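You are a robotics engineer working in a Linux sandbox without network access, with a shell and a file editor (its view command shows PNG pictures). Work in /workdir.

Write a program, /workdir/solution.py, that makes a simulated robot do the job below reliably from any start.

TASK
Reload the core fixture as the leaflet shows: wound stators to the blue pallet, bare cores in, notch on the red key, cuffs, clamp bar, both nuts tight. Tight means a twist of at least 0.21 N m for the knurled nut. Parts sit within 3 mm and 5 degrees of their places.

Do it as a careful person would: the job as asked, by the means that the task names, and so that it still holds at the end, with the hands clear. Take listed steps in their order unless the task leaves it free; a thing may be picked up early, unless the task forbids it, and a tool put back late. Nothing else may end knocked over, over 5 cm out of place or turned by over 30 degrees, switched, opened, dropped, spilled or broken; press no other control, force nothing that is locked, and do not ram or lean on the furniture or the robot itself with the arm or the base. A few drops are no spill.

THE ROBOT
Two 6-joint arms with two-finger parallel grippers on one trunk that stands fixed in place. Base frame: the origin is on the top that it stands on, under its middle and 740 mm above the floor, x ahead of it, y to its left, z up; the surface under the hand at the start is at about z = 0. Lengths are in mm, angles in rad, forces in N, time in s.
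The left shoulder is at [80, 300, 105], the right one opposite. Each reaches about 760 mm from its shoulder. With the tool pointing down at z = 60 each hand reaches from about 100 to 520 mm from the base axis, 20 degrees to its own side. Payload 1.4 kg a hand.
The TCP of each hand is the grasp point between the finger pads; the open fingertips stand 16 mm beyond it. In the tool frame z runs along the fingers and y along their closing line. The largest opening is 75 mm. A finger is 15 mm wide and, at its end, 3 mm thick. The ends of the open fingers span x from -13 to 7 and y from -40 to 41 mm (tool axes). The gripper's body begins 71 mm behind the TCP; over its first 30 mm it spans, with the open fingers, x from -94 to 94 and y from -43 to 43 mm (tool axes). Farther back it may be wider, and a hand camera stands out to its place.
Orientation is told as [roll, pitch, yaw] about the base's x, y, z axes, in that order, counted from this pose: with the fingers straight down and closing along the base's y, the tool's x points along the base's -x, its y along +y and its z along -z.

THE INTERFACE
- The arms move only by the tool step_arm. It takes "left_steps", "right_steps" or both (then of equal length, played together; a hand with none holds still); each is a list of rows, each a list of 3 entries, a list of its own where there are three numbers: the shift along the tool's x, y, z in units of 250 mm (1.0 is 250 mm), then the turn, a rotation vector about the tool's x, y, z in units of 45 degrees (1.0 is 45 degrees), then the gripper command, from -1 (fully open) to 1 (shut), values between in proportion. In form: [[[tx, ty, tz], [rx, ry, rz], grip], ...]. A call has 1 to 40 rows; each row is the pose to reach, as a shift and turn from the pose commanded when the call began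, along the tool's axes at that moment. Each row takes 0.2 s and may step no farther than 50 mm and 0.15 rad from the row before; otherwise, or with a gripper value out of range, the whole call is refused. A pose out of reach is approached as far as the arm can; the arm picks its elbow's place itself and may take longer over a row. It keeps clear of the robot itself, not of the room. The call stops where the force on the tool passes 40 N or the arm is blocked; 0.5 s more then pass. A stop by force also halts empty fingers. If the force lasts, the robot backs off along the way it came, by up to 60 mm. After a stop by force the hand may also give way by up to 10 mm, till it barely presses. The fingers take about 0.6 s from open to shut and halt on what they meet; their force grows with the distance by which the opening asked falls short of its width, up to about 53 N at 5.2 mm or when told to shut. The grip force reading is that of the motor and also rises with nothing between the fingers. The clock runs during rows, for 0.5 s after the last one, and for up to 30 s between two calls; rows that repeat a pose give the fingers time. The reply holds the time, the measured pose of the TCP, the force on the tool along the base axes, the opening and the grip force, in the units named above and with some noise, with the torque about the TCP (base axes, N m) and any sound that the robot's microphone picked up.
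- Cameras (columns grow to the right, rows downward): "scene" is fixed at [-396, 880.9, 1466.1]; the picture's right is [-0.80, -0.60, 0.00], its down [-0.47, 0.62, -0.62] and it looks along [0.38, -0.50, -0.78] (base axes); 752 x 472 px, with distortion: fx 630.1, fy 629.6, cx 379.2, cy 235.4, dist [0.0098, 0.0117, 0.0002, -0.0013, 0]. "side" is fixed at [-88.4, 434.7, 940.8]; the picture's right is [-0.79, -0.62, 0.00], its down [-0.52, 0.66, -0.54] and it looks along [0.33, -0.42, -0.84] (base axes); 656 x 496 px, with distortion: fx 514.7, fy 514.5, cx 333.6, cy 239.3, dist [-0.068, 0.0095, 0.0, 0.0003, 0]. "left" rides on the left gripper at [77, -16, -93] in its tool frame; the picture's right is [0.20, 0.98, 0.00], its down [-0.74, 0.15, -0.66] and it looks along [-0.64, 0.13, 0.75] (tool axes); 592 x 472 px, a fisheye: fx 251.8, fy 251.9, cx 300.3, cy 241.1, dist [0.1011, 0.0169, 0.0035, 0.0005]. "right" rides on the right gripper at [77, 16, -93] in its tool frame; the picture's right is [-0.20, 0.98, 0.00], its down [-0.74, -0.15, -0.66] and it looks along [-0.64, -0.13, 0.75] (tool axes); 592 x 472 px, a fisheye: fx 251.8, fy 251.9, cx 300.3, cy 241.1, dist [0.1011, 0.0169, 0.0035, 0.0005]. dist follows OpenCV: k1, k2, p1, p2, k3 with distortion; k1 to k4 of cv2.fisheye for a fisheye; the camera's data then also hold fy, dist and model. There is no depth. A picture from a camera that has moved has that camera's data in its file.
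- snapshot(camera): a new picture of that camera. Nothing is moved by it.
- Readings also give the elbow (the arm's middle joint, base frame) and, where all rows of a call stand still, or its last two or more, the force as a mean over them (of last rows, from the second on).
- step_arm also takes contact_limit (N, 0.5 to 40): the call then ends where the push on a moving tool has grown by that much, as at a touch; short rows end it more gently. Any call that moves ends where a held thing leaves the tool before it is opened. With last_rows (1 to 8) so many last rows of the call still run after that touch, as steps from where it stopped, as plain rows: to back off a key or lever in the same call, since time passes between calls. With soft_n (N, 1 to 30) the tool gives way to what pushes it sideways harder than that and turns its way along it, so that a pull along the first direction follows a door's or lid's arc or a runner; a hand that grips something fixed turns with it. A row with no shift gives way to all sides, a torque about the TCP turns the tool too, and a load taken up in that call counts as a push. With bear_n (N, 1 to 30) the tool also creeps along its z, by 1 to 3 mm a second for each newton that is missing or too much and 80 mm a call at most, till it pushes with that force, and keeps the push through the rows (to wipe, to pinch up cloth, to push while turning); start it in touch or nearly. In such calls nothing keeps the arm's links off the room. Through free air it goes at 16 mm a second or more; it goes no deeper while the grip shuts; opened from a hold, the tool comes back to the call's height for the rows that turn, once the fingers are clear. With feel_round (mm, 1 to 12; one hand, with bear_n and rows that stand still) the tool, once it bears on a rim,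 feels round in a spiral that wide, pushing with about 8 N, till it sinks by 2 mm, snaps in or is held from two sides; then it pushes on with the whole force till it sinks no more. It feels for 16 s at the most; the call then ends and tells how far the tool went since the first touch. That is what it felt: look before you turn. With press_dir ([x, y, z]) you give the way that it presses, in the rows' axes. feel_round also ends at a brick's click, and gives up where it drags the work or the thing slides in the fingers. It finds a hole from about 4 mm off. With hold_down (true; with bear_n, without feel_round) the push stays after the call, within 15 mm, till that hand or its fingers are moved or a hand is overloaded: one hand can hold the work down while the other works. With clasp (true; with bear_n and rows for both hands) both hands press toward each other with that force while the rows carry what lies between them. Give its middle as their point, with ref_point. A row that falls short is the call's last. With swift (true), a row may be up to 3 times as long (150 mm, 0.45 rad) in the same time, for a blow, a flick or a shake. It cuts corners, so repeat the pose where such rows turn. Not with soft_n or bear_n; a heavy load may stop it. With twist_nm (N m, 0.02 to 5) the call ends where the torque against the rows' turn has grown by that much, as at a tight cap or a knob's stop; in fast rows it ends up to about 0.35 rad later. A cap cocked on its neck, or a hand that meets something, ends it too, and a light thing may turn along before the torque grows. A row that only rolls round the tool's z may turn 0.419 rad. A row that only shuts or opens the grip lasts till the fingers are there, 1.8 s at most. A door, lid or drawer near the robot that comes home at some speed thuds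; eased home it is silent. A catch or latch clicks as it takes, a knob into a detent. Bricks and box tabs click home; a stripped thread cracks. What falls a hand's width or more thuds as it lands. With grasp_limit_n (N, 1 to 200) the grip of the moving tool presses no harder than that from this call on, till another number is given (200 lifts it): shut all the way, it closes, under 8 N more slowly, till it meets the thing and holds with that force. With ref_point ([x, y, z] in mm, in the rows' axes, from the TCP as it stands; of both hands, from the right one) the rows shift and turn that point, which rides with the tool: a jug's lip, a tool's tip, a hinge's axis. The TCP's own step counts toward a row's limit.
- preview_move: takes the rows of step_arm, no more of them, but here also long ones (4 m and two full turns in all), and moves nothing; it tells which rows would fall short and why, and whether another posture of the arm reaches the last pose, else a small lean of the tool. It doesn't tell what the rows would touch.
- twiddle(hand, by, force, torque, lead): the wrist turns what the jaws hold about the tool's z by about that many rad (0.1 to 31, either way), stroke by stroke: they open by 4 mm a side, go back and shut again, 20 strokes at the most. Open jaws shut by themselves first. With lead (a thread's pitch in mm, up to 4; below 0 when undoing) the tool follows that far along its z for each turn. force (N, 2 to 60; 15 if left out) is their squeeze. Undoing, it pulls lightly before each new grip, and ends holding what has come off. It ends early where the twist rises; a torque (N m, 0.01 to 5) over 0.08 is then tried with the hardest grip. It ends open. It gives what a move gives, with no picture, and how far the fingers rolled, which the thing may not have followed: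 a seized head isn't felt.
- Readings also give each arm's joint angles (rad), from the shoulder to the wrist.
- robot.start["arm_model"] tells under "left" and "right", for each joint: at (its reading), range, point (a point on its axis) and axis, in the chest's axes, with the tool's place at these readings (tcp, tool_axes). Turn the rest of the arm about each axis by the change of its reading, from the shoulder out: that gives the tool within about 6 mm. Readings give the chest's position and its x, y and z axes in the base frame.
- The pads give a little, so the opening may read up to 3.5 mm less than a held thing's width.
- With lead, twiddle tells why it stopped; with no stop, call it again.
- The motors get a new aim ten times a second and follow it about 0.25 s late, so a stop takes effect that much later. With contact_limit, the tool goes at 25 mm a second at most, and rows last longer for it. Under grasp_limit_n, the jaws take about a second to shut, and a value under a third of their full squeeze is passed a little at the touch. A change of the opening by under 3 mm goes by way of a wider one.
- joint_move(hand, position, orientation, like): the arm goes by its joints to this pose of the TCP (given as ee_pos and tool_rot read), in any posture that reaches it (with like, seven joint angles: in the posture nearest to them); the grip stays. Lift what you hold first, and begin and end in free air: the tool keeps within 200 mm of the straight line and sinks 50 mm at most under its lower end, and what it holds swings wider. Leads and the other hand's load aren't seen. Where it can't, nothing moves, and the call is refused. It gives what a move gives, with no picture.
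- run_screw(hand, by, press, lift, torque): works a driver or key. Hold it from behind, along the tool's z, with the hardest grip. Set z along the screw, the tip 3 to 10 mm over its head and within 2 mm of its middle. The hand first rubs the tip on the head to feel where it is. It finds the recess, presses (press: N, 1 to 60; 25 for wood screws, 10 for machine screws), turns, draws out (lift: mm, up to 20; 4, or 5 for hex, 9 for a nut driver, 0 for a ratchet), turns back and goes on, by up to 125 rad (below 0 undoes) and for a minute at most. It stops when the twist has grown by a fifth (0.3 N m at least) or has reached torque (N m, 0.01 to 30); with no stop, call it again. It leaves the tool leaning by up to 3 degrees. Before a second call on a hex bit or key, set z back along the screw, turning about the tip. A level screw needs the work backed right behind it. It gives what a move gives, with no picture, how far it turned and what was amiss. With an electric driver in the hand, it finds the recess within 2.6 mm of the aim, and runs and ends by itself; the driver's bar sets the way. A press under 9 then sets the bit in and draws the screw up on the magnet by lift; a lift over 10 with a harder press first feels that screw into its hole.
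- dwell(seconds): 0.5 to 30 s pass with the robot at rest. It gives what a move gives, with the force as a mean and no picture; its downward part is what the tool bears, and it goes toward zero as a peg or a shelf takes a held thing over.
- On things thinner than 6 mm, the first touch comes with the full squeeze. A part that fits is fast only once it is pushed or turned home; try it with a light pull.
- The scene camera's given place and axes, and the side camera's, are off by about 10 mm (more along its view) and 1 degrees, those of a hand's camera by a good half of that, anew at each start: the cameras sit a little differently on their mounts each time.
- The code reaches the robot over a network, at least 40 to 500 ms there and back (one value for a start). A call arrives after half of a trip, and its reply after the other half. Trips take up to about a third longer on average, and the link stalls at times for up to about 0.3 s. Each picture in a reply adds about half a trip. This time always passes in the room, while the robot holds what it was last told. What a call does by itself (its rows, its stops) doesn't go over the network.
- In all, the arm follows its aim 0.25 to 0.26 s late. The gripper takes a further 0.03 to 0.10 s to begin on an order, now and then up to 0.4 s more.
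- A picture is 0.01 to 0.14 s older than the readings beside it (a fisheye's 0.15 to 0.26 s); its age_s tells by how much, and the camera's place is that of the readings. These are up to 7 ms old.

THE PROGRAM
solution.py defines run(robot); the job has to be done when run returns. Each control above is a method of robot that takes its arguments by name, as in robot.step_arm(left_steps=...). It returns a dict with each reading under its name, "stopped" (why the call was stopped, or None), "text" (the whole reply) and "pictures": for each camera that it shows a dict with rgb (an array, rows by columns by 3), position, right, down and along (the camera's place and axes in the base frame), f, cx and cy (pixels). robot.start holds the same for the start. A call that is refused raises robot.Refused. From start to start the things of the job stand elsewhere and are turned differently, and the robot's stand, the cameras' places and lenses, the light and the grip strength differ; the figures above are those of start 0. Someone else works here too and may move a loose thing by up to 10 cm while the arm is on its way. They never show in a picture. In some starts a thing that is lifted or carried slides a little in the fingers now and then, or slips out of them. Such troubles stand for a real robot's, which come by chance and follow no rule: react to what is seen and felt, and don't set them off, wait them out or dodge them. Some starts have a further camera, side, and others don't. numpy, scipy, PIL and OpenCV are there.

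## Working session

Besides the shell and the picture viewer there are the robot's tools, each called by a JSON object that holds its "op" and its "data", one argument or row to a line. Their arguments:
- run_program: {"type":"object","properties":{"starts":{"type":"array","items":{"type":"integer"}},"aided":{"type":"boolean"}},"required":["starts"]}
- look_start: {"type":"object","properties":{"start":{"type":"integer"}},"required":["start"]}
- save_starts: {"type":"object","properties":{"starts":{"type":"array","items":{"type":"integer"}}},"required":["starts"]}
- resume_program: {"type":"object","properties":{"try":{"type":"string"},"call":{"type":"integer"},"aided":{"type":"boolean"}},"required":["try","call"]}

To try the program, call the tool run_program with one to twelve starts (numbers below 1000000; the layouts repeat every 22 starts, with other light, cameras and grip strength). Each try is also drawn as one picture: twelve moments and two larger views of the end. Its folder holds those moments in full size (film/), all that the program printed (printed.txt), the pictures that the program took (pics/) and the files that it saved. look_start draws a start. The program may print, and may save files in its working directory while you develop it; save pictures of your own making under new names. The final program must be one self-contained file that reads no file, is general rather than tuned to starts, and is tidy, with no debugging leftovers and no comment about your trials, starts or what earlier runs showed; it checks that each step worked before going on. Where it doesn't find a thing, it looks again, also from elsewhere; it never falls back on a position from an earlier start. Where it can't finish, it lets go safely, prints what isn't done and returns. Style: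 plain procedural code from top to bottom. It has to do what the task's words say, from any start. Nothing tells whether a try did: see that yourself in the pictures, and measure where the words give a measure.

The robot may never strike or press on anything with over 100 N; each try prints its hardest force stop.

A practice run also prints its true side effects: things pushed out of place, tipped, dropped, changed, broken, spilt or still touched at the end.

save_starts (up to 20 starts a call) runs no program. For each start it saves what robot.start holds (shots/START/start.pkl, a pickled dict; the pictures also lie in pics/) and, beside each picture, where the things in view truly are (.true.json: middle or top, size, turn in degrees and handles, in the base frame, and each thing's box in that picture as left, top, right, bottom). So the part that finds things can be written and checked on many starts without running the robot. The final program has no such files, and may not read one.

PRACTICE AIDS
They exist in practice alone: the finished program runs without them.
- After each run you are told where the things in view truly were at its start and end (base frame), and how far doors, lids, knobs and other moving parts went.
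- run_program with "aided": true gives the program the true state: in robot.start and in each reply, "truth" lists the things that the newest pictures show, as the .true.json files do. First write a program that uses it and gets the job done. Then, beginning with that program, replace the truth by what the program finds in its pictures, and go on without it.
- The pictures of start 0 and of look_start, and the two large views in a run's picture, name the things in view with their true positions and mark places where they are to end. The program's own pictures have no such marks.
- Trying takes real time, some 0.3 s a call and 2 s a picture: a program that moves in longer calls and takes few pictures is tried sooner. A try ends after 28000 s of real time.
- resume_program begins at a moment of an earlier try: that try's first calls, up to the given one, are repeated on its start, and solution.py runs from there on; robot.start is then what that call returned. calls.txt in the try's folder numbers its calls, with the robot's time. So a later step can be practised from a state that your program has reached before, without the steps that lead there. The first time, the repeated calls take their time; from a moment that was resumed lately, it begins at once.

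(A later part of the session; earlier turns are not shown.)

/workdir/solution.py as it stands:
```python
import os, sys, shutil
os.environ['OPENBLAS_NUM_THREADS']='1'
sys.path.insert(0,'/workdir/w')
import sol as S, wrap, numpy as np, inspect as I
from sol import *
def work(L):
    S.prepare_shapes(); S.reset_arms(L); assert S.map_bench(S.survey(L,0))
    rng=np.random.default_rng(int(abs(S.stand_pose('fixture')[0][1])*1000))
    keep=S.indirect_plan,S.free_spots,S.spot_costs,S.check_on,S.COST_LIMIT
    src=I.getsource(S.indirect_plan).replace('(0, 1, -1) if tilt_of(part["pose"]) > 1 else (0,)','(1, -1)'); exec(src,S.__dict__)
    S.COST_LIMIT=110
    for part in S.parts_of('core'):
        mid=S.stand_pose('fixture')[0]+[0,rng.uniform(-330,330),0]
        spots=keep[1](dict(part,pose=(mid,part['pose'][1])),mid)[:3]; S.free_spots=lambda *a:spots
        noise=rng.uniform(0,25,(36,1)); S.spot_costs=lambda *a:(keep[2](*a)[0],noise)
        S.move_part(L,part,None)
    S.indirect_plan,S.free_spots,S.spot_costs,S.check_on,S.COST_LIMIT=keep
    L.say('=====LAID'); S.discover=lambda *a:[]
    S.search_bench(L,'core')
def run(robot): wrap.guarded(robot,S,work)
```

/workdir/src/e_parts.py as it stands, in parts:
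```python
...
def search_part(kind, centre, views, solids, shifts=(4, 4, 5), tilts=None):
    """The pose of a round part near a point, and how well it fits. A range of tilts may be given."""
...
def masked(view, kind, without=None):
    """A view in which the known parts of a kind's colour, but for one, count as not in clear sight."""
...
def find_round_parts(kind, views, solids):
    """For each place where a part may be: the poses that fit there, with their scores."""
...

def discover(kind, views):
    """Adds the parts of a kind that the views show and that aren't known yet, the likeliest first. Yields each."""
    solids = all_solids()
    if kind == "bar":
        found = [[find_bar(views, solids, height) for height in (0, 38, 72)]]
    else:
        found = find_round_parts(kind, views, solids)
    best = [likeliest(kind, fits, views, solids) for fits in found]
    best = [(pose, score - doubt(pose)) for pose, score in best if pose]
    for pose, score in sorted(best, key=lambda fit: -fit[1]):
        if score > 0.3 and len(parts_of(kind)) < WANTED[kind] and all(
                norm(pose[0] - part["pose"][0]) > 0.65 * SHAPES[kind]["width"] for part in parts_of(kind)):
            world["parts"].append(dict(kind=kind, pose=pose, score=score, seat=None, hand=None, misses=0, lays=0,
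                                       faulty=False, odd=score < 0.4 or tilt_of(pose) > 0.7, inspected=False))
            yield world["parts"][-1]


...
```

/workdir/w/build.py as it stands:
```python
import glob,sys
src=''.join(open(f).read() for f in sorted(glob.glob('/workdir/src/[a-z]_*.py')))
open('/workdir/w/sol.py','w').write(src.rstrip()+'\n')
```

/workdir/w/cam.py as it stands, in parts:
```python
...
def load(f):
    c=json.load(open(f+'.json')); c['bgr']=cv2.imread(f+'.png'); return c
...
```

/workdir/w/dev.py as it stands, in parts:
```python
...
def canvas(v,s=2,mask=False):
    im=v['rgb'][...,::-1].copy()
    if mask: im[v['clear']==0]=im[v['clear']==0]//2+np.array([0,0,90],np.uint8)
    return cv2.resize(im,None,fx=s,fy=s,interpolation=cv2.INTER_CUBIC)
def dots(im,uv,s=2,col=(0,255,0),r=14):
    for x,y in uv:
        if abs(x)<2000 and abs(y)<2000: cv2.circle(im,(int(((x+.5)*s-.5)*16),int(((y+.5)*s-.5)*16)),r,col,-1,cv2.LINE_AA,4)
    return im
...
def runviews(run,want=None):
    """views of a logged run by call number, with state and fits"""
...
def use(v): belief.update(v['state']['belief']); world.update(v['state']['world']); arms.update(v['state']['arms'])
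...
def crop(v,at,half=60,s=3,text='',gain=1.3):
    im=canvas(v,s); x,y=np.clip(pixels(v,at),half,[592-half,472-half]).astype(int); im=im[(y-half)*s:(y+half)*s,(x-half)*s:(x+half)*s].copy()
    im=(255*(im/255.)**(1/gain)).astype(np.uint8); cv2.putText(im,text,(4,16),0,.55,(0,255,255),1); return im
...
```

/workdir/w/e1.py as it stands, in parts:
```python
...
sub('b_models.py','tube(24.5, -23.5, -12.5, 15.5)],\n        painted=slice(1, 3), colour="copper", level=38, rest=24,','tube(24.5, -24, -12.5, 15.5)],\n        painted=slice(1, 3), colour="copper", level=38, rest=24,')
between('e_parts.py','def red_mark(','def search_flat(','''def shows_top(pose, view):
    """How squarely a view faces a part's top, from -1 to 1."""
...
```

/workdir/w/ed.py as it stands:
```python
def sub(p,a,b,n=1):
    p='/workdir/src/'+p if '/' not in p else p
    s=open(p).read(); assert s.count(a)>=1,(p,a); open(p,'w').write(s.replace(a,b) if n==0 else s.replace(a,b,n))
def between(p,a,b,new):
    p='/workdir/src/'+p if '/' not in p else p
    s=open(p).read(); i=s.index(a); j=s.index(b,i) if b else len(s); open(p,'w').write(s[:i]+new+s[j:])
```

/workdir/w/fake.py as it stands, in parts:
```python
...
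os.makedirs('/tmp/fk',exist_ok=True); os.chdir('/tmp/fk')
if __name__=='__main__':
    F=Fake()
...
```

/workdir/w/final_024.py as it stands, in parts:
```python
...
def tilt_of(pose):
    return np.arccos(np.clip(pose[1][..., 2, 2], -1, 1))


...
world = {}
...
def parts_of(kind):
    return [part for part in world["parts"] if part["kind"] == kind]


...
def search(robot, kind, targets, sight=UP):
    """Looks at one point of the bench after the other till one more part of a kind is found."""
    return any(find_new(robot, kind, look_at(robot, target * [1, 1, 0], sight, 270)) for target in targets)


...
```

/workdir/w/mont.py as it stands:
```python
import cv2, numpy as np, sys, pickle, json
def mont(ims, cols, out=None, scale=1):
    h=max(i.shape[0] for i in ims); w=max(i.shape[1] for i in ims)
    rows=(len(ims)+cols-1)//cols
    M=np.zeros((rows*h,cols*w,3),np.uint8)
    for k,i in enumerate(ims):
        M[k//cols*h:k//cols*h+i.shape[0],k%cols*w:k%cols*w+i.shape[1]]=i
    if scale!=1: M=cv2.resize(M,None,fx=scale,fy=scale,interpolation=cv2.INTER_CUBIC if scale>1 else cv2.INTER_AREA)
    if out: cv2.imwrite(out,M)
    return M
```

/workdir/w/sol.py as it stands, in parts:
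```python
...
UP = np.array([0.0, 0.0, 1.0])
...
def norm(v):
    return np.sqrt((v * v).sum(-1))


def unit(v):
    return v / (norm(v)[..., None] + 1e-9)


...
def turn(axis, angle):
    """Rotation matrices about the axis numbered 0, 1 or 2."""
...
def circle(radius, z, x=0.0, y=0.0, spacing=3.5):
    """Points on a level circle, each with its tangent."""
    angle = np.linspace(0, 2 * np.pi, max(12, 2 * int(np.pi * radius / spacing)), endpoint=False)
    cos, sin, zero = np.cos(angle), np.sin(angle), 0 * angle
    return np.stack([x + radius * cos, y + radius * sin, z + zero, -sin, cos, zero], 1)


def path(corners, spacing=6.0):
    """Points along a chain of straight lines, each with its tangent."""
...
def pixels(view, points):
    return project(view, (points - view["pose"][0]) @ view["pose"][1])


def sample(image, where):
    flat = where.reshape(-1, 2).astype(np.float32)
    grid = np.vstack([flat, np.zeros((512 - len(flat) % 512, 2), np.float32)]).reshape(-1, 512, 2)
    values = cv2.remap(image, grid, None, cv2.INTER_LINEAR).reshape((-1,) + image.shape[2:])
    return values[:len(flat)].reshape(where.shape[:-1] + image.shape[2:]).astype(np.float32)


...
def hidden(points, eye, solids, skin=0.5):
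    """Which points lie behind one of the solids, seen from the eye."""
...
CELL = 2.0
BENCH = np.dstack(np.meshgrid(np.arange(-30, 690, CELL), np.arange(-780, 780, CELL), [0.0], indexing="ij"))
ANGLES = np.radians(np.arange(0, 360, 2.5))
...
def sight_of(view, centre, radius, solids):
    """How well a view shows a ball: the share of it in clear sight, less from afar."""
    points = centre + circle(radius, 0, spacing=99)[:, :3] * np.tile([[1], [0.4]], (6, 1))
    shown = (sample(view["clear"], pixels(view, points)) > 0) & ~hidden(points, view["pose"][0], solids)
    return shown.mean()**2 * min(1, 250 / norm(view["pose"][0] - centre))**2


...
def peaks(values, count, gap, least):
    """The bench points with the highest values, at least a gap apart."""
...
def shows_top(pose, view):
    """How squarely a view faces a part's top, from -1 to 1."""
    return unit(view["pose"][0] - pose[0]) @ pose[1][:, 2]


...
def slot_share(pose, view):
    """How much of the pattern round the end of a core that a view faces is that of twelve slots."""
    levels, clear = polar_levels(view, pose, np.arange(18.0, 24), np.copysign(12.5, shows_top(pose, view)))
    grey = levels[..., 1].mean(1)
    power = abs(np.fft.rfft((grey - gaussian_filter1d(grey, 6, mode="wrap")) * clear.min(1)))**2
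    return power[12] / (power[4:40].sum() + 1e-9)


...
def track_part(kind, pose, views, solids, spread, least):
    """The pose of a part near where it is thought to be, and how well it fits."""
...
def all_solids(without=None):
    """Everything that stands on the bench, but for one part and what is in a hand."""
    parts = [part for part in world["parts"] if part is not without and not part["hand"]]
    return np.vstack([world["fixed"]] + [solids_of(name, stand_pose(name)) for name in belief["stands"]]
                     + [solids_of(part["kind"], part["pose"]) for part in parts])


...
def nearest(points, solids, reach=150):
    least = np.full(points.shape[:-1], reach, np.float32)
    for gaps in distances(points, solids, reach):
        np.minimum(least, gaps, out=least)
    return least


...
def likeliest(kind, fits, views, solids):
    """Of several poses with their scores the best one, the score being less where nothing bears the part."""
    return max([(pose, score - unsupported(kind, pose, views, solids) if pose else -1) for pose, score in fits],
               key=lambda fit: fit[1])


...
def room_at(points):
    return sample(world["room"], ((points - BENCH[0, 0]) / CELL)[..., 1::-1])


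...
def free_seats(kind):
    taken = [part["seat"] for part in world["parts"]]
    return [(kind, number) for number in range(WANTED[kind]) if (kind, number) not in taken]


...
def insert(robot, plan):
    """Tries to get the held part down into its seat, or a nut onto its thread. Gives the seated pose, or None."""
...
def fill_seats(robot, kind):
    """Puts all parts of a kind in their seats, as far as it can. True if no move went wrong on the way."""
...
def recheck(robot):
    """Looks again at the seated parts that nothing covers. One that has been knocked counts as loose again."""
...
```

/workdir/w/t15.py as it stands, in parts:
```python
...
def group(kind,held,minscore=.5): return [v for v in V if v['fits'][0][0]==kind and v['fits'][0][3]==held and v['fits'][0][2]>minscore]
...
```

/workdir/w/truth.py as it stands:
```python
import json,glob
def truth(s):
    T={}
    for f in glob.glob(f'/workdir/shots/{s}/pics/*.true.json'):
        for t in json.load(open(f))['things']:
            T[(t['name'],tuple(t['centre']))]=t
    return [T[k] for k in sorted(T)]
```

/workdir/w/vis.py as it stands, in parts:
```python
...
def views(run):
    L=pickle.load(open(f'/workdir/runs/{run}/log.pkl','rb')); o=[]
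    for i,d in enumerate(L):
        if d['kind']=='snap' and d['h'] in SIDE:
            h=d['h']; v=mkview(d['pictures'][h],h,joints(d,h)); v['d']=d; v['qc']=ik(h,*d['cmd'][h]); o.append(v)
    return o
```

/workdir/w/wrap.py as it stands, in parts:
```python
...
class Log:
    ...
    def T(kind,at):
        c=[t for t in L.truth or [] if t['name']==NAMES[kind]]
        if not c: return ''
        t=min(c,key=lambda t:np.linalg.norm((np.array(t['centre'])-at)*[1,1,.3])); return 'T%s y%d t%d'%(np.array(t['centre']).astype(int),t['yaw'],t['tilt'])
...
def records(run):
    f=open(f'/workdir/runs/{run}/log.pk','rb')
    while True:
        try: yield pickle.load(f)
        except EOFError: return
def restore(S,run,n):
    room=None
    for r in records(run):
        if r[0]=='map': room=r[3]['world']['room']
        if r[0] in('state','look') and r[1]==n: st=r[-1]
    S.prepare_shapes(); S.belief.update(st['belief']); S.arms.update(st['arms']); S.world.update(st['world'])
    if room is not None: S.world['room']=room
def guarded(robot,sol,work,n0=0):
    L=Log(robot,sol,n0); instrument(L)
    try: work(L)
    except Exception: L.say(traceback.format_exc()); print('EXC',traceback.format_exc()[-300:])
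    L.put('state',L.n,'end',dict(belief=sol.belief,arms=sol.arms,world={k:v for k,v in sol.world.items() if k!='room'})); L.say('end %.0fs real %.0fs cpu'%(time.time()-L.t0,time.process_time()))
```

{"op": "run_program", "data": {
  "starts": [377,381,383,385],
  "aided": true
}}

```text
start 377: the program ran to its end; ended at 344 s after 149 calls; force stops 0; side effects: none; picture: runs/032_start377/film.png
truly, at the start (base frame, mm): small wound stator middle [297.0, 266.0, 29.0], turned -144.0 degrees; small bare core middle [429.0, 185.0, 13.0], turned 101.0 degrees; nylon cuff middle [325.0, 55.0, 9.0], turned -85.0 degrees; small wound stator middle [412.0, -292.0, 31.0], turned 82.0 degrees; small bare core middle [405.0, 280.0, 13.0], turned -5.0 degrees; nylon cuff middle [320.0, -103.0, 9.0], turned -107.0 degrees; small wound stator middle [325.0, 50.0, 42.0], turned -57.0 degrees; small bare core middle [168.0, 1.0, 13.0], turned -139.0 degrees; nylon cuff middle [177.0, -266.0, 9.0], turned -145.0 degrees; small wound stator middle [438.0, -417.0, 25.0], turned 167.0 degrees; small bare core middle [51.0, 118.0, 13.0], turned 55.0 degrees; nylon cuff middle [454.0, -309.0, 13.0], turned 37.0 degrees; clamp bar middle [448.0, -68.0, 16.0], turned -86.0 degrees; knurled nut middle [352.0, -24.0, 9.0], turned 128.0 degrees; knurled nut middle [362.0, -170.0, 9.0], turned 176.0 degrees; grey core tray middle [289.0, 210.0, 7.0], turned -90.0 degrees
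truly, at the end (base frame, mm): small wound stator middle [297.0, 266.0, 29.0], turned -144.0 degrees; small bare core middle [132.0, 66.0, 28.0], turned -50.0 degrees; nylon cuff middle [325.0, 55.0, 9.0], turned -85.0 degrees; small wound stator middle [412.0, -292.0, 31.0], turned 82.0 degrees; small bare core middle [112.0, 469.0, 28.0], turned -122.0 degrees; nylon cuff middle [320.0, -103.0, 9.0], turned -107.0 degrees; small wound stator middle [325.0, 50.0, 42.0], turned -57.0 degrees; small bare core middle [361.0, -502.0, 28.0], turned -70.0 degrees; nylon cuff middle [177.0, -266.0, 9.0], turned -145.0 degrees; small wound stator middle [438.0, -417.0, 25.0], turned 167.0 degrees; small bare core middle [112.0, -110.0, 28.0], turned -9.0 degrees; nylon cuff middle [454.0, -309.0, 13.0], turned 37.0 degrees; clamp bar middle [448.0, -68.0, 16.0], turned -86.0 degrees; knurled nut middle [352.0, -24.0, 9.0], turned 128.0 degrees; knurled nut middle [362.0, -170.0, 9.0], turned 176.0 degrees; grey core tray middle [289.0, 210.0, 7.0], turned -90.0 degrees

start 381: the program ran to its end; ended at 294 s after 144 calls; force stops 0; side effects: none; picture: runs/032_start381/film.png
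truly, at the start (base frame, mm): small wound stator middle [274.0, 203.0, 25.0], turned 151.0 degrees; small bare core middle [92.0, -88.0, 13.0], turned -178.0 degrees; nylon cuff middle [334.0, -75.0, 9.0], turned -55.0 degrees; small wound stator middle [324.0, -206.0, 25.0], turned 15.0 degrees; small bare core middle [425.0, 50.0, 13.0], turned 97.0 degrees; nylon cuff middle [471.0, 164.0, 9.0], turned 112.0 degrees; small wound stator middle [444.0, -577.0, 28.0], turned -40.0 degrees; small bare core middle [229.0, 99.0, 17.0], turned 25.0 degrees; nylon cuff middle [350.0, -161.0, 13.0], turned -68.0 degrees; small wound stator middle [395.0, -112.0, 28.0], turned -140.0 degrees; small bare core middle [132.0, 131.0, 13.0], turned 155.0 degrees; nylon cuff middle [172.0, -370.0, 9.0], turned 69.0 degrees; clamp bar middle [456.0, -173.0, 16.0], turned -96.0 degrees; knurled nut middle [330.0, -325.0, 9.0], turned -86.0 degrees; knurled nut middle [434.0, -502.0, 9.0], turned -167.0 degrees; mandrel nut middle [390.0, 345.0, 12.0], turned -90.0 degrees
truly, at the end (base frame, mm): small wound stator middle [274.0, 203.0, 25.0], turned 151.0 degrees; small bare core middle [447.0, 265.0, 28.0], turned 152.0 degrees; nylon cuff middle [334.0, -75.0, 9.0], turned -55.0 degrees; small wound stator middle [324.0, -206.0, 25.0], turned 15.0 degrees; small bare core middle [486.0, -408.0, 28.0], turned 22.0 degrees; nylon cuff middle [471.0, 164.0, 9.0], turned 112.0 degrees; small wound stator middle [444.0, -577.0, 28.0], turned -40.0 degrees; small bare core middle [159.0, -163.0, 28.0], turned 3.0 degrees; nylon cuff middle [350.0, -161.0, 13.0], turned -68.0 degrees; small wound stator middle [395.0, -112.0, 28.0], turned -140.0 degrees; small bare core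 middle [118.0, 6.0, 28.0], turned 112.0 degrees; nylon cuff middle [172.0, -370.0, 9.0], turned 69.0 degrees; clamp bar middle [456.0, -173.0, 16.0], turned -96.0 degrees; knurled nut middle [330.0, -325.0, 9.0], turned -86.0 degrees; knurled nut middle [434.0, -502.0, 9.0], turned -167.0 degrees; red pole middle [239.0, 497.0, 25.0], turned 180.0 degrees

start 383: the program ran to its end; ended at 283 s after 129 calls; force stops 0; side effects: none; picture: runs/032_start383/film.png
truly, at the start (base frame, mm): small wound stator middle [130.0, -4.0, 30.0], turned 105.0 degrees; small bare core middle [89.0, 468.0, 13.0], turned 142.0 degrees; nylon cuff middle [434.0, 374.0, 9.0], turned 140.0 degrees; small wound stator middle [298.0, -13.0, 25.0], turned 153.0 degrees; small bare core middle [454.0, 281.0, 13.0], turned -179.0 degrees; nylon cuff middle [284.0, 136.0, 9.0], turned 110.0 degrees; small wound stator middle [299.0, 292.0, 34.0], turned 135.0 degrees; small bare core middle [21.0, 127.0, 13.0], turned 107.0 degrees; nylon cuff middle [406.0, -266.0, 9.0], turned -43.0 degrees; small wound stator middle [378.0, -151.0, 25.0], turned -115.0 degrees; small bare core middle [180.0, 300.0, 17.0], turned 143.0 degrees; nylon cuff middle [107.0, 82.0, 9.0], turned -117.0 degrees; clamp bar middle [380.0, 70.0, 16.0], turned -90.0 degrees; knurled nut middle [132.0, -61.0, 9.0], turned 139.0 degrees; knurled nut middle [284.0, -90.0, 9.0], turned -44.0 degrees; grey core tray middle [236.0, 350.0, 7.0], turned -90.0 degrees
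truly, at the end (base frame, mm): small wound stator middle [130.0, -4.0, 30.0], turned 105.0 degrees; small bare core middle [89.0, 468.0, 13.0], turned 142.0 degrees; nylon cuff middle [434.0, 374.0, 9.0], turned 140.0 degrees; small wound stator middle [298.0, -13.0, 25.0], turned 153.0 degrees; small bare core middle [454.0, 281.0, 13.0], turned -179.0 degrees; nylon cuff middle [284.0, 136.0, 9.0], turned 110.0 degrees; small wound stator middle [301.0, 284.0, 34.0], turned 132.0 degrees; small bare core middle [391.0, -410.0, 28.0], turned 100.0 degrees; nylon cuff middle [406.0, -266.0, 9.0], turned -43.0 degrees; small wound stator middle [378.0, -151.0, 25.0], turned -115.0 degrees; small bare core middle [183.0, 301.0, 17.0], turned 143.0 degrees; nylon cuff middle [107.0, 82.0, 9.0], turned -117.0 degrees; clamp bar middle [380.0, 70.0, 16.0], turned -90.0 degrees; knurled nut middle [132.0, -61.0, 9.0], turned 139.0 degrees; knurled nut middle [284.0, -90.0, 9.0], turned -44.0 degrees; grey core tray middle [242.0, 345.0, 7.0], turned -93.0 degrees

start 385: the program ran to its end; ended at 303 s after 137 calls; force stops 0; side effects: none; picture: runs/032_start385/film.png
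truly, at the start (base frame, mm): small wound stator middle [188.0, 514.0, 25.0], turned -3.0 degrees; small bare core middle [354.0, 472.0, 17.0], turned 113.0 degrees; nylon cuff middle [333.0, 232.0, 9.0], turned 34.0 degrees; small wound stator middle [339.0, 164.0, 25.0], turned -135.0 degrees; small bare core middle [433.0, 307.0, 13.0], turned 67.0 degrees; nylon cuff middle [154.0, 285.0, 9.0], turned 72.0 degrees; small wound stator middle [378.0, -10.0, 25.0], turned 10.0 degrees; small bare core middle [136.0, 186.0, 13.0], turned 161.0 degrees; nylon cuff middle [173.0, 90.0, 9.0], turned -144.0 degrees; small wound stator middle [156.0, -27.0, 25.0], turned 112.0 degrees; small bare core middle [256.0, 432.0, 17.0], turned 67.0 degrees; nylon cuff middle [349.0, -57.0, 9.0], turned -143.0 degrees; clamp bar middle [469.0, 72.0, 16.0], turned -93.0 degrees; knurled nut middle [427.0, -249.0, 9.0], turned -20.0 degrees; knurled nut middle [573.0, -110.0, 9.0], turned -111.0 degrees; grey core tray middle [312.0, 449.0, 7.0], turned -91.0 degrees
truly, at the end (base frame, mm): small wound stator middle [188.0, 514.0, 25.0], turned -3.0 degrees; small bare core middle [475.0, 444.0, 28.0], turned -152.0 degrees; nylon cuff middle [333.0, 232.0, 9.0], turned 34.0 degrees; small wound stator middle [339.0, 164.0, 25.0], turned -135.0 degrees; small bare core middle [103.0, 59.0, 28.0], turned 158.0 degrees; nylon cuff middle [154.0, 285.0, 9.0], turned 72.0 degrees; small wound stator middle [378.0, -10.0, 25.0], turned 10.0 degrees; small bare core middle [136.0, 186.0, 13.0], turned 161.0 degrees; nylon cuff middle [173.0, 90.0, 9.0], turned -144.0 degrees; small wound stator middle [156.0, -27.0, 25.0], turned 112.0 degrees; small bare core middle [166.0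, 378.0, 28.0], turned 118.0 degrees; nylon cuff middle [349.0, -57.0, 9.0], turned -143.0 degrees; clamp bar middle [469.0, 72.0, 16.0], turned -93.0 degrees; knurled nut middle [427.0, -249.0, 9.0], turned -20.0 degrees; knurled nut middle [573.0, -110.0, 9.0], turned -111.0 degrees; grey core tray middle [312.0, 448.0, 7.0], turned -91.0 degrees
```

```bash
cd /workdir/w; cp final_024.py ../solution.py; cat > t101.py <<'EOF'
from dev import *
import re
out=[]
for s in (377,381,383,385):
    run='032_start%d'%s; n0=int(re.search(r'\[(\d+)\] =====LAID',open(f'../runs/{run}/trace.txt').read()).group(1)); T={}
    for r in records(run):
        if r[0]=='call' and r[4]['truth']:
            for t in r[4]['truth']:
                if t['name']=='small bare core' and t['tilt']>60 and t['tilt']<120 and r[1]>n0: T[tuple((np.array(t['centre'][:2])/30).round())]=np.array(t['centre'])
        if r[0]=='map': room=r[3]['world']['room']
    V=[v for n,v in runviews(run,range(n0+1,999)).items()]
    use(V[0]); known=[p['pose'][0] for p in world['parts']]
    print(s,len(V),[c.round().tolist() for c in T.values()],[ (p['pose'][0].round().tolist(),round(tilt_of(p['pose']),1)) for p in parts_of('core')])
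    out.append(dict(run=run,V=V,room=room,T=list(T.values())))
pickle.dump(out,open('/tmp/rim.pkl','wb'))
EOF
python t101.py
```

```text
377 24 [[132.0, 66.0, 28.0], [112.0, 469.0, 28.0], [361.0, -502.0, 28.0], [112.0, -110.0, 28.0]] [([359.0, -499.0, 28.0], np.float64(1.6)), ([104.0, 470.0, 27.0], np.float64(1.5)), ([106.0, -110.0, 27.0], np.float64(1.6)), ([124.0, 67.0, 27.0], np.float64(1.6))]
381 24 [[447.0, 265.0, 28.0], [486.0, -408.0, 28.0], [159.0, -163.0, 28.0], [118.0, 6.0, 28.0]] [([149.0, -167.0, 28.0], np.float64(1.6)), ([112.0, 4.0, 28.0], np.float64(1.6)), ([455.0, 246.0, 29.0], np.float64(1.5)), ([466.0, -423.0, 28.0], np.float64(1.6))]
383 24 [[391.0, -410.0, 28.0]] [([193.0, 300.0, 14.0], np.float64(0.0)), ([378.0, -416.0, 28.0], np.float64(1.6)), ([104.0, 469.0, 11.0], np.float64(0.0)), ([464.0, 270.0, 14.0], np.float64(0.0))]
385 24 [[475.0, 444.0, 28.0], [103.0, 59.0, 28.0], [166.0, 378.0, 28.0]] [([151.0, 379.0, 28.0], np.float64(1.6)), ([126.0, 187.0, 12.0], np.float64(0.0)), ([458.0, 455.0, 29.0], np.float64(1.5)), ([97.0, 59.0, 27.0], np.float64(1.6))]
```

```bash
cd /workdir/w; cat > t102.py <<'EOF'
from dev import *
D=pickle.load(open('/tmp/rim.pkl','rb'))
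def strange(view,solids):
    points=BENCH+12*UP; spots=pixels(view,points)
    energy=sample(cv2.dilate(norm(view['flow'].astype(np.float32)),np.ones((3,3))),spots)
    busy=(energy>170)&(sample(view['clear'],spots)>0)&(world['room']>6)&(norm(points-view['pose'][0])<450)
    busy[busy]=~hidden(points[busy],view['pose'][0],solids,-2)
    return cv2.GaussianBlur(busy.astype(np.float32),(0,0),14/CELL),busy
if __name__=='__main__':
  ims=[]
  for d,ks in ((D[0],(2,10,19)),(D[1],(4,12,20))):
    for k in ks:
        v=d['V'][k]; use(v); world['room']=d['room']; rim=[p for p in parts_of('core') if tilt_of(p['pose'])>1]; world['parts']=[p for p in world['parts'] if not any(p is r for r in rim)]
        t=time.time(); val,busy=strange(v,all_solids()); t=time.time()-t
        im=canvas(v,1); dots(im,pixels(v,BENCH[busy]+12*UP),1,(0,0,255),r=4)
        for c in peaks(val,4,45,.2):
            u=pixels(v,c+12*UP); i=((c-BENCH[0,0])/CELL).astype(int); cv2.putText(im,'%.2f'%val[i[0],i[1]],(int(u[0]),int(u[1])),0,.6,(0,255,255),2)
        cv2.putText(im,'%.1fs'%t,(5,20),0,.6,(0,255,0),2); ims.append(im)
  cv2.imwrite('a.png',np.vstack([np.hstack(ims[:3]),np.hstack(ims[3:])]))
EOF
python t102.py
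```

```text
(no output)
```

View /workdir/w/a.png

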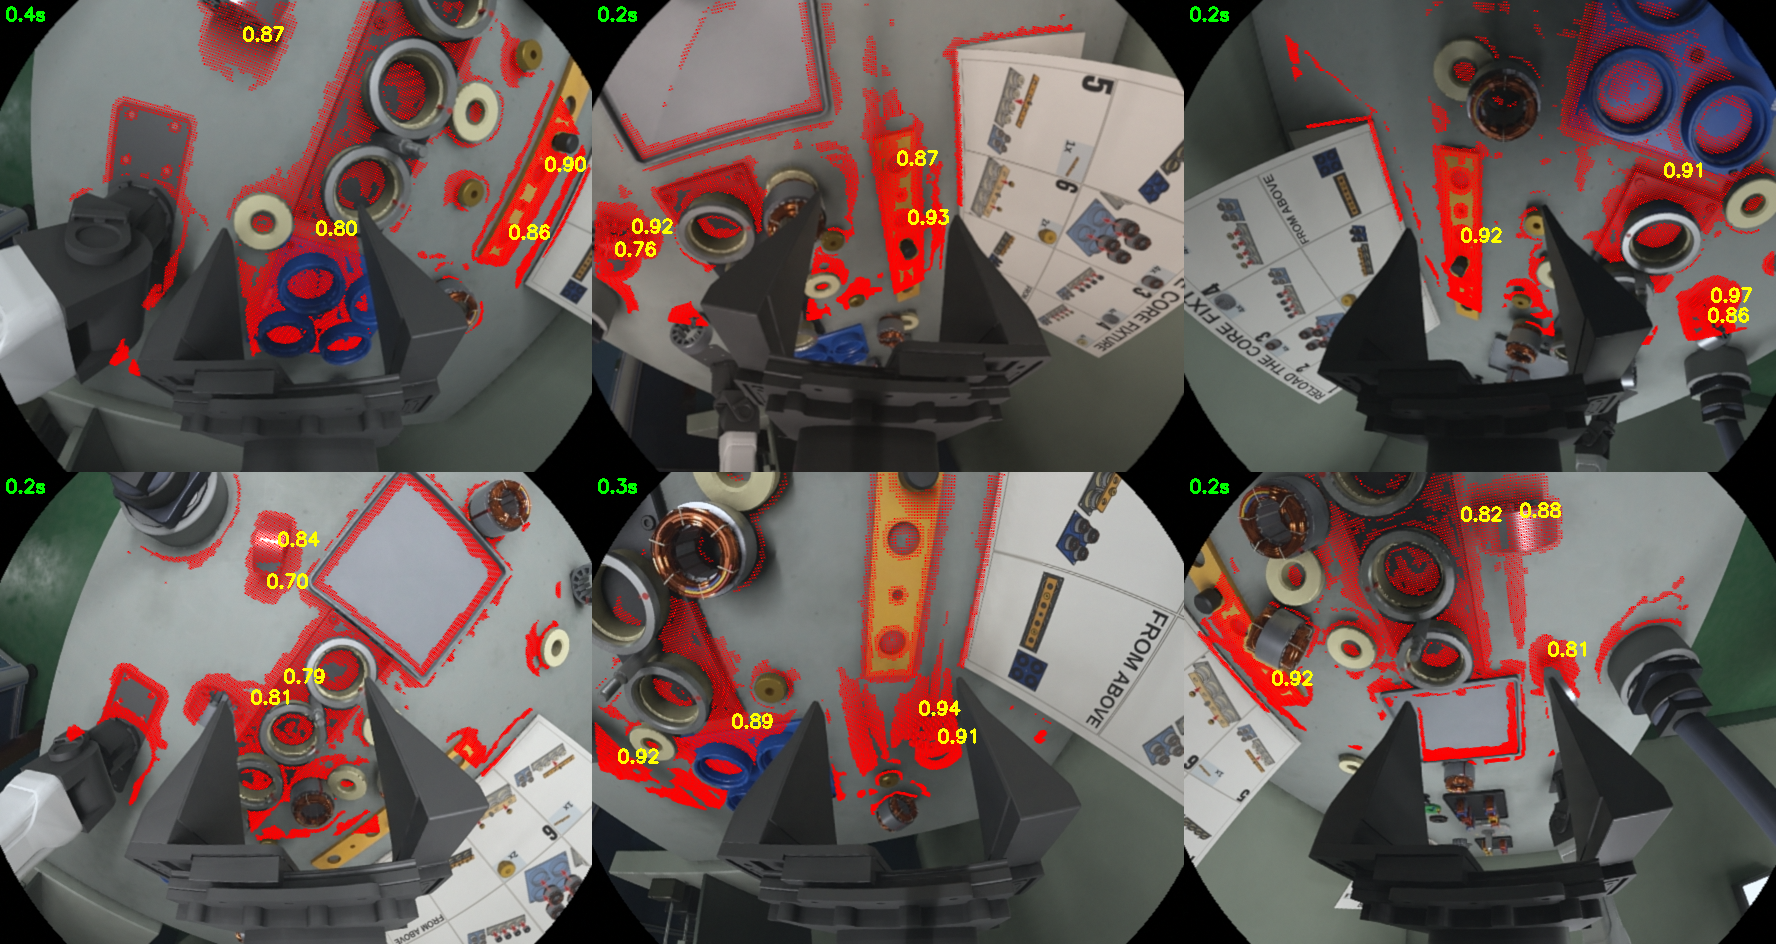

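```bash
cd /workdir/w; cat > t103.py <<'EOF'
from dev import *
D=pickle.load(open('/tmp/rim.pkl','rb'))
def slot_faces(view, solids):
    points = BENCH[::2, ::2].reshape(-1, 3) + 28 * UP
    eye, grey = view["pose"][0], np.log(cv2.blur(view["rgb"][..., 1], (2, 2)) + np.float32(8))
    points = points[(norm(points - eye) < 420) & (sample(view["clear"], pixels(view, points)) > 0) & (room_at(points) > 4)]
    points = points[nearest(points, solids, 20) > 6]
    angles, best = ANGLES[::3], np.zeros(len(points)); axes=np.zeros((len(points),3))
    for rot in [turn(2, yaw) @ turn(1, tilt) for tilt, count in ((0.75, 8), (np.pi / 2, 18)) for yaw in np.arange(count) * 2 * np.pi / count]:
        faced = np.flatnonzero(unit(eye - points) @ rot[:, 2] > 0.25)
        ring = np.c_[20.5 * np.cos(angles), 20.5 * np.sin(angles), 12.5 + 0 * angles] @ rot.T
        power = abs(np.fft.rfft(sample(grey, pixels(view, points[faced, None] + ring))))**2
        share=power[:, 12] / (power[:, 3:].sum(1) + 4)
        axes[faced[share>best[faced]]]=rot[:,2]
        best[faced] = np.maximum(best[faced], share)
    return points,best,axes
if __name__=='__main__':
  R=[];F=[]; t0=time.time(); n=0
  for d in D[int(sys.argv[1])::2]:
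    got={}
    for k,v in enumerate(d['V']):
        use(v); world['room']=d['room']; rim=[p for p in parts_of('core') if tilt_of(p['pose'])>1]; world['parts']=[p for p in world['parts'] if not any(p is r for r in rim)]
        P,b,A=slot_faces(v,all_solids()); n+=1; far=np.ones(len(P),bool)
        for i,r in enumerate(rim):
            near=norm(P-r['pose'][0])<16; far&=norm(P-r['pose'][0])>45
            if near.any(): got.setdefault(i,[]).append('%d:%.2f/%.1f'%(k,b[near].max(),abs(shows_top(r['pose'],v))))
        F.append(b[far].max(initial=0))
    for i,g in got.items(): print(d['run'],i,' '.join(x for x in g if float(x.split(':')[1][:4])>.3 or float(x.split('/')[1])>.35))
  print('false',np.sort(F).round(2)[::-1][:14],'%.1fs'%((time.time()-t0)/n))
EOF
export OPENBLAS_NUM_THREADS=1; python t103.py 0 > o1.txt & python t103.py 1 > o2.txt; wait; cat o1.txt o2.txt
```

```text
032_start377 0 0:0.25/0.4 15:0.14/0.5 16:0.15/0.8
032_start377 2 4:0.41/0.6 5:0.09/0.5 11:0.40/0.8 18:0.23/0.7 19:0.57/0.5
032_start377 3 5:0.07/0.5 10:0.16/0.8 11:0.39/0.5 18:0.31/0.5
032_start377 1 7:0.34/0.9 8:0.17/0.8 22:0.17/0.7 23:0.24/0.9
032_start383 0 15:0.11/0.5 16:0.19/0.8
false [0.7 0.3 0.3 0.2 0.2 0.2 0.2 0.2 0.2 0.2 0.2 0.2 0.2 0.2] 0.2s
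032_start381 3 1:0.09/0.4 3:0.14/0.5 12:0.27/0.8 17:0.18/0.6 18:0.21/0.4
032_start381 0 3:0.13/0.4 4:0.06/0.4 6:0.14/0.8 11:0.28/0.8 18:0.29/0.8 19:0.27/0.7
032_start381 1 6:0.26/0.4 9:0.32/0.3 10:0.19/0.8 11:0.14/0.4 21:0.30/0.4
032_start381 2 6:0.32/0.6 7:0.19/0.4 23:0.31/0.7
032_start385 2 0:0.24/0.6 11:0.31/0.8 13:0.17/0.4 16:0.31/0.8 18:0.16/0.5 20:0.17/0.4
032_start385 0 5:0.24/0.5 7:0.25/0.8 8:0.16/0.8
032_start385 1 5:0.08/0.5 8:0.34/0.6 9:0.07/0.7 21:0.24/0.6
false [0.3 0.3 0.3 0.3 0.3 0.2 0.2 0.2 0.2 0.2 0.2 0.2 0.2 0.2] 0.2s
```

```bash
cd /workdir/w; cat > t104.py <<'EOF'
from dev import *
D=pickle.load(open('/tmp/rim.pkl','rb')); ims=[]
for d in D:
    for k,v in enumerate(d['V']):
        use(v)
        for r in parts_of('core'):
            if tilt_of(r['pose'])>1 and sight_of(v,r['pose'][0],28,all_solids(r))>.25 and abs(shows_top(r['pose'],v))>.3:
                pose,sc=track_part('core',r['pose'],[v],all_solids(r),(5,5,1,.1,.1,.1),0)
                ims.append(crop(v,pose[0],42,2,'%.2f sl%.2f f%.1f'%(sc,slot_share(pose,v),abs(shows_top(pose,v)))))
print(len(ims)); ims=ims[:32]; ims+=[0*ims[0]]*(-len(ims)%8)
cv2.imwrite('a.png',np.vstack([np.hstack(ims[i:i+8]) for i in range(0,len(ims),8)]))
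EOF
python t104.py
```

```text
53
```

View /workdir/w/a.png

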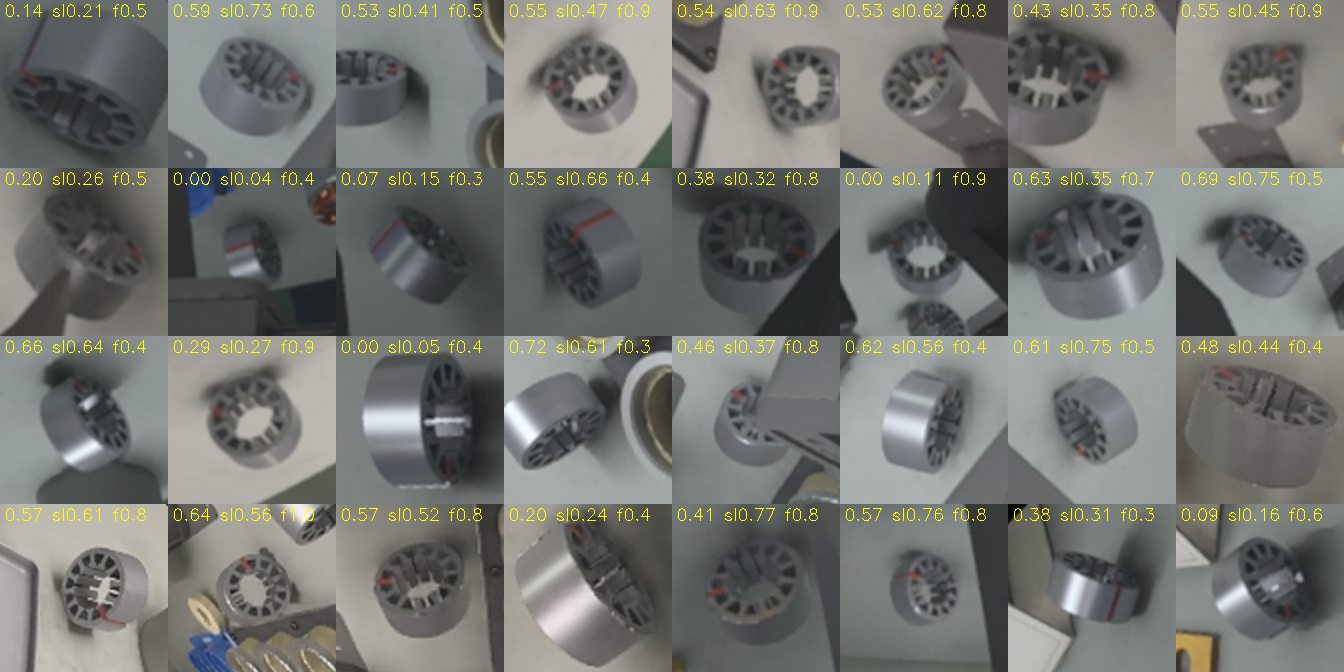

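```bash
cd /workdir/w; python - <<'EOF'
s=open('t103.py').read()
s=s.replace('BENCH[::2, ::2]','BENCH').replace('.sum(1) + 4)','.sum(1) + 1.5)').replace('((0.75, 8), (np.pi / 2, 18))','((0.6, 8), (1.1, 14), (np.pi / 2, 24))').replace('(2, 2)','(3, 3)')
s=s.replace("    for i,g in got.items(): print(d['run'],i,' '.join(x for x in g if float(x.split(':')[1][:4])>.3 or float(x.split('/')[1])>.35))","    for i,g in got.items(): print(d['run'][-3:],i,' '.join(x.split(':')[1] for x in g if float(x.split(':')[1][:4])>.3 or float(x.split('/')[1])>.35))").replace("np.sort(F).round(2)[::-1][:14]","(100*np.sort(F)).astype(int)[::-1][:48:3]")
open('t103.py','w').write(s)
EOF
export OPENBLAS_NUM_THREADS=1; python t103.py 0 > o1.txt & python t103.py 1 > o2.txt; wait; cat o1.txt o2.txt
```

```text
377 0 0.26/0.4 0.25/0.5 0.25/0.8
377 2 0.43/0.6 0.09/0.5 0.34/0.8 0.39/0.7 0.22/0.5
377 3 0.08/0.5 0.24/0.8 0.27/0.5 0.55/0.5
377 1 0.48/0.9 0.23/0.8 0.23/0.7 0.35/0.9
383 0 0.17/0.5 0.32/0.8
false [52 49 34 30 26 24 23 23 22 21 21 19 18 18 17 16] 1.4s
381 3 0.10/0.4 0.15/0.5 0.53/0.8 0.15/0.6 0.25/0.4
381 0 0.42/0.4 0.09/0.4 0.25/0.8 0.39/0.8 0.28/0.8 0.34/0.7
381 1 0.31/0.4 0.27/0.8 0.13/0.4 0.39/0.4
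381 2 0.46/0.6 0.35/0.4 0.08/0.8 0.46/0.7
385 2 0.33/0.6 0.56/0.8 0.23/0.4 0.29/0.8 0.24/0.5 0.26/0.4
385 0 0.47/0.5 0.44/0.3 0.28/0.8 0.19/0.8
385 1 0.11/0.5 0.42/0.6 0.07/0.7 0.37/0.6
false [41 34 26 25 25 24 24 23 23 22 21 21 19 18 18 17] 1.3s
```

```bash
cd /workdir/w; cat > t105.py <<'EOF'
from dev import *
D=pickle.load(open('/tmp/rim.pkl','rb'))
def slot_faces(view, solids):
    points, eye = BENCH + 28 * UP, view["pose"][0]
    free = (norm(points - eye) < 420) & (sample(view["clear"], pixels(view, points)) > 0) & (world["room"] > 4)
    free[free] = nearest(points[free], solids, 20) > 6
    rots = np.vstack([turn(2, np.arange(count) * 2 * np.pi / count) @ turn(1, tilt) for tilt, count in ((0.6, 8), (1.1, 14), (np.pi / 2, 24))])
    grey, ring = np.log(cv2.blur(view["rgb"][..., 1], BL) + np.float32(8)), circle(21, 12.5, spacing=SP)[:, :3]
    shares = np.zeros((len(rots),) + free.shape, np.float32)
    for share, rot in zip(shares, rots):
        faced = free & (unit(eye - points) @ rot[:, 2] > 0.25)
        power = abs(np.fft.rfft(sample(grey, pixels(view, points[faced][:, None] + ring @ rot.T))))**2
        share[faced] = power[:, 12] / (power[:, 4:].sum(1) + REG)
    out=[]
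    for point in peaks(shares.max(0), 3, 40, 0.2):
        i=tuple(np.rint((point - BENCH[0, 0])[:2] / CELL).astype(int)); out.append(((point + 28 * UP, rots[shares[(slice(None),)+i].argmax()]),shares.max(0)[i]))
    return out
BL,SP,REG=(2,2),2.2,1.0
if __name__=='__main__':
  F=[]; t0=time.time(); n=0
  for d in D[int(sys.argv[1])::2]:
    got={}
    for k,v in enumerate(d['V']):
        use(v); world['room']=d['room']; rim=[p for p in parts_of('core') if tilt_of(p['pose'])>1]; world['parts']=[p for p in world['parts'] if not any(p is r for r in rim)]; solids=all_solids(); n+=1
        for i in range(len(rim)): got.setdefault(i,[])
        for pose,sh in slot_faces(v,solids):
            fit=track_part('core',pose,[v],solids,(4,4,4,.12,.12,.12),0); p2,sc=likeliest('core',[fit],[v],solids)
            i=[i for i,r in enumerate(rim) if norm(r['pose'][0]-p2[0])<25]
            if i: got[i[0]].append('%d:%.2f>%.2f'%(k,sh,sc))
            else: F.append((round(float(sc),2),round(float(sh),2),k,p2[0].round().astype(int).tolist()))
    for i,g in got.items(): print(d['run'][-3:],i,' '.join(g))
  print('false',len(F),sorted(F)[::-1][:5],'%.1fs'%((time.time()-t0)/n))
EOF
export OPENBLAS_NUM_THREADS=1; python t105.py 0 > o1.txt & python t105.py 1 > o2.txt; wait; cat o1.txt o2.txt
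```

```text
377 0 0:0.26>0.07 15:0.30>0.54 16:0.35>0.38
377 1 7:0.52>0.50 8:0.26>-0.01 22:0.25>0.15 23:0.36>-0.07
377 2 4:0.38>0.60 11:0.40>0.30 18:0.42>0.47 19:0.33>0.55
377 3 11:0.29>0.06 18:0.51>0.58
383 0 15:0.33>0.40 16:0.35>0.54
false 124 [(0.23, 0.47, 11, [193, 304, 28]), (0.17, 0.35, 10, [112, -84, 28]), (0.15, 0.42, 6, [193, 291, 25]), (0.13, 0.29, 4, [191, 270, 30]), (0.1, 0.31, 6, [108, 463, 27])] 2.1s
381 0 3:0.51>0.58 6:0.32>0.10 11:0.44>0.57 18:0.29>0.05 19:0.38>0.33
381 1 6:0.29>0.56 21:0.39>0.63
381 2 6:0.45>0.62 7:0.39>0.50 22:0.34>0.03 23:0.41>0.59
381 3 1:0.22>0.00 12:0.61>0.42 17:0.24>0.02 18:0.29>0.58
385 0 5:0.65>0.65 6:0.54>0.00 7:0.35>0.31 8:0.24>-0.09 20:0.39>0.14
385 1 8:0.60>0.57 21:0.66>0.57 22:0.32>0.50
385 2 0:0.43>0.56 11:0.60>0.63 16:0.43>0.21
false 118 [(0.2, 0.34, 13, [454, -398, 30]), (0.14, 0.27, 0, [129, 28, 30]), (0.05, 0.3, 16, [281, -381, 29]), (0.05, 0.24, 14, [419, -590, 27]), (0.02, 0.25, 7, [113, 395, 31])] 2.2s
```

```bash
cd /workdir/w; python - <<'EOF'
from ed import *
sub('e_parts.py','''def discover(kind, views):''','''def find_slanted_cores(view, solids):
    """The same for cores that lean or stand on their rims, by the slots in the end that faces the view."""
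    points, eye, view = BENCH + 28 * UP, view["pose"][0], masked(view, "core")
    free = (norm(points - eye) < 420) & (sample(view["clear"], pixels(view, points)) > 0) & (world["room"] > 4)
    free[free] = nearest(points[free], solids, 20) > 6
    rots = np.vstack([turn(2, np.arange(count) * 2 * np.pi / count) @ turn(1, tilt)
                      for tilt, count in ((0.6, 8), (1.1, 14), (np.pi / 2, 24))])
    grey, ring = np.log(cv2.blur(view["rgb"][..., 1], (2, 2)) + np.float32(8)), circle(21, 12.5, spacing=2.2)[:, :3]
    shares, found = np.zeros((len(rots), *free.shape), np.float32), []
    for share, rot in zip(shares, rots):
        faced = free & (unit(eye - points) @ rot[:, 2] > 0.25)
        power = abs(np.fft.rfft(sample(grey, pixels(view, points[faced][:, None] + ring @ rot.T))))**2
        share[faced] = power[:, 12] / (power[:, 4:].sum(1) + 1)
    for point in peaks(shares.max(0), 2, 40, 0.24):
        row, col = np.rint((point - BENCH[0, 0])[:2] / CELL).astype(int)
        pose = point + 28 * UP, rots[shares[:, row, col].argmax()]
        found.append([track_part("core", pose, [view], solids, (4, 4, 4, 0.12, 0.12, 0.12), 0),
                      search_part("core", pose[0], [view], solids, (5, 5, 3), (0.4, 1.7))])
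    return found


def discover(kind, views):''')
sub('e_parts.py','''        found = find_round_parts(kind, views, solids)
''','''        found = find_round_parts(kind, views, solids)
    if kind == "core" and len(views) == 1:
        found += find_slanted_cores(views[0], solids)
''')
EOF
cat > t106.py <<'EOF'
from dev import *
D=pickle.load(open('/tmp/rim.pkl','rb')); F=[]; t0=time.time(); n=0
for d in D[int(sys.argv[1])::2]:
    got={}
    for k,v in enumerate(d['V']):
        use(v); world['room']=d['room']; rim=[p for p in parts_of('core') if tilt_of(p['pose'])>1]; world['parts']=[p for p in world['parts'] if not any(p is r for r in rim)]; n+=1
        for i in range(len(rim)): got.setdefault(i,[])
        for p in list(discover('core',[v])):
            i=[i for i,r in enumerate(rim) if norm(r['pose'][0]-p['pose'][0])<25]
            if i: got[i[0]].append('%d:%.2f t%.1f'%(k,p['score'],tilt_of(p['pose'])))
            else: F.append((round(float(p['score']),2),k,p['pose'][0].round().astype(int).tolist()))
    for i,g in got.items(): print(d['run'][-3:],i,' '.join(g))
print('false',len(F),sorted(F)[::-1][:5],'%.1fs'%((time.time()-t0)/n))
EOF
python build.py; export OPENBLAS_NUM_THREADS=1; python t106.py 0 > o1.txt & (sleep 3; python t106.py 1 > o2.txt); wait; cat o1.txt o2.txt; grep -a LAID ../runs/032_*/trace.txt
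```

```text
377 0 15:0.55 t1.6 16:0.38 t1.6
377 1 7:0.38 t1.6 23:0.35 t1.6
377 2 4:0.60 t1.5 10:0.49 t1.6 11:0.53 t1.5 18:0.49 t1.6 19:0.55 t1.6
377 3 11:0.41 t1.6 18:0.58 t1.6
383 0 15:0.40 t1.6 16:0.54 t1.6
false 0 [] 3.1s
381 0 3:0.58 t1.6 11:0.57 t1.5 19:0.33 t1.6
381 1 8:0.57 t1.6 21:0.63 t1.6
381 2 6:0.62 t1.6 7:0.50 t1.6 23:0.59 t1.6
381 3 12:0.42 t1.6 13:0.57 t1.6 18:0.61 t1.6
385 0 5:0.66 t1.6 6:0.62 t1.6 7:0.37 t1.6
385 1 8:0.59 t1.6 21:0.57 t1.6 22:0.50 t1.6
385 2 0:0.56 t1.6 11:0.63 t1.5 16:0.50 t1.5
false 0 [] 3.1s
../runs/032_start377/trace.txt:[97] =====LAID
../runs/032_start381/trace.txt:[94] =====LAID
../runs/032_start383/trace.txt:[78] =====LAID
../runs/032_start385/trace.txt:[82] =====LAID
```

```bash
cd /workdir/w; cat > rrim.py <<'EOF'
import os, sys, shutil
os.environ['OPENBLAS_NUM_THREADS']='1'
sys.path.insert(0,'/workdir/w')
import sol, wrap
def run(robot):
    for name,N in (('032_start377',97),('032_start381',94)):
        for r in wrap.records(name):
            if r[0]=='call' and r[1]==N-1: clock=r[4]['clock']; break
        if abs(clock-robot.start['clock'])<1.5: break
    wrap.restore(sol,name,N)
    sol.world['parts']=[p for p in sol.world['parts'] if p['kind']!='core']
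    def work(L): print(name,sol.fill_seats(L,'core'),sol.free_seats('core')); sol.recheck(L); print(sol.free_seats('core'))
    wrap.guarded(robot,sol,work,N)
EOF
cp rrim.py ../solution.py; sed -n 96,97p ../runs/032_start377/calls.txt; sed -n 93,94p ../runs/032_start381/calls.txt
```

```text
96 225.6 s step_arm
97 226.0 s snapshot
93 190.7 s step_arm
94 190.8 s snapshot
```

{"op": "resume_program", "data": {
  "try": "032_start377",
  "call": 97,
  "aided": true
}}

```text
start 377: the program ran to its end; ended at 907 s after 214 calls; force stops 0; side effects: none; picture: runs/033_start377/film.png
truly, at the start (base frame, mm): small wound stator middle [297.0, 266.0, 29.0], turned -144.0 degrees; small bare core middle [429.0, 185.0, 13.0], turned 101.0 degrees; nylon cuff middle [325.0, 55.0, 9.0], turned -85.0 degrees; small wound stator middle [412.0, -292.0, 31.0], turned 82.0 degrees; small bare core middle [405.0, 280.0, 13.0], turned -5.0 degrees; nylon cuff middle [320.0, -103.0, 9.0], turned -107.0 degrees; small wound stator middle [325.0, 50.0, 42.0], turned -57.0 degrees; small bare core middle [168.0, 1.0, 13.0], turned -139.0 degrees; nylon cuff middle [177.0, -266.0, 9.0], turned -145.0 degrees; small wound stator middle [438.0, -417.0, 25.0], turned 167.0 degrees; small bare core middle [51.0, 118.0, 13.0], turned 55.0 degrees; nylon cuff middle [454.0, -309.0, 13.0], turned 37.0 degrees; clamp bar middle [448.0, -68.0, 16.0], turned -86.0 degrees; knurled nut middle [352.0, -24.0, 9.0], turned 128.0 degrees; knurled nut middle [362.0, -170.0, 9.0], turned 176.0 degrees; grey core tray middle [289.0, 210.0, 7.0], turned -90.0 degrees
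truly, at the end (base frame, mm): small wound stator middle [297.0, 266.0, 29.0], turned -144.0 degrees; small bare core middle [245.0, -122.0, 43.0], turned -91.0 degrees; nylon cuff middle [325.0, 55.0, 9.0], turned -85.0 degrees; small wound stator middle [412.0, -292.0, 31.0], turned 82.0 degrees; small bare core middle [245.0, -206.0, 43.0], turned -91.0 degrees; nylon cuff middle [320.0, -103.0, 9.0], turned -107.0 degrees; small wound stator middle [325.0, 50.0, 42.0], turned -57.0 degrees; small bare core middle [245.0, 46.0, 43.0], turned 90.0 degrees; nylon cuff middle [177.0, -266.0, 9.0], turned -145.0 degrees; small wound stator middle [438.0, -417.0, 25.0], turned 167.0 degrees; small bare core middle [245.0, -38.0, 43.0], turned -89.0 degrees; nylon cuff middle [454.0, -309.0, 13.0], turned 37.0 degrees; clamp bar middle [448.0, -68.0, 16.0], turned -86.0 degrees; knurled nut middle [352.0, -24.0, 9.0], turned 128.0 degrees; knurled nut middle [362.0, -170.0, 9.0], turned 176.0 degrees; blue pole middle [244.0, 480.0, 25.0], turned 180.0 degrees
032_start377 True []
[]
```

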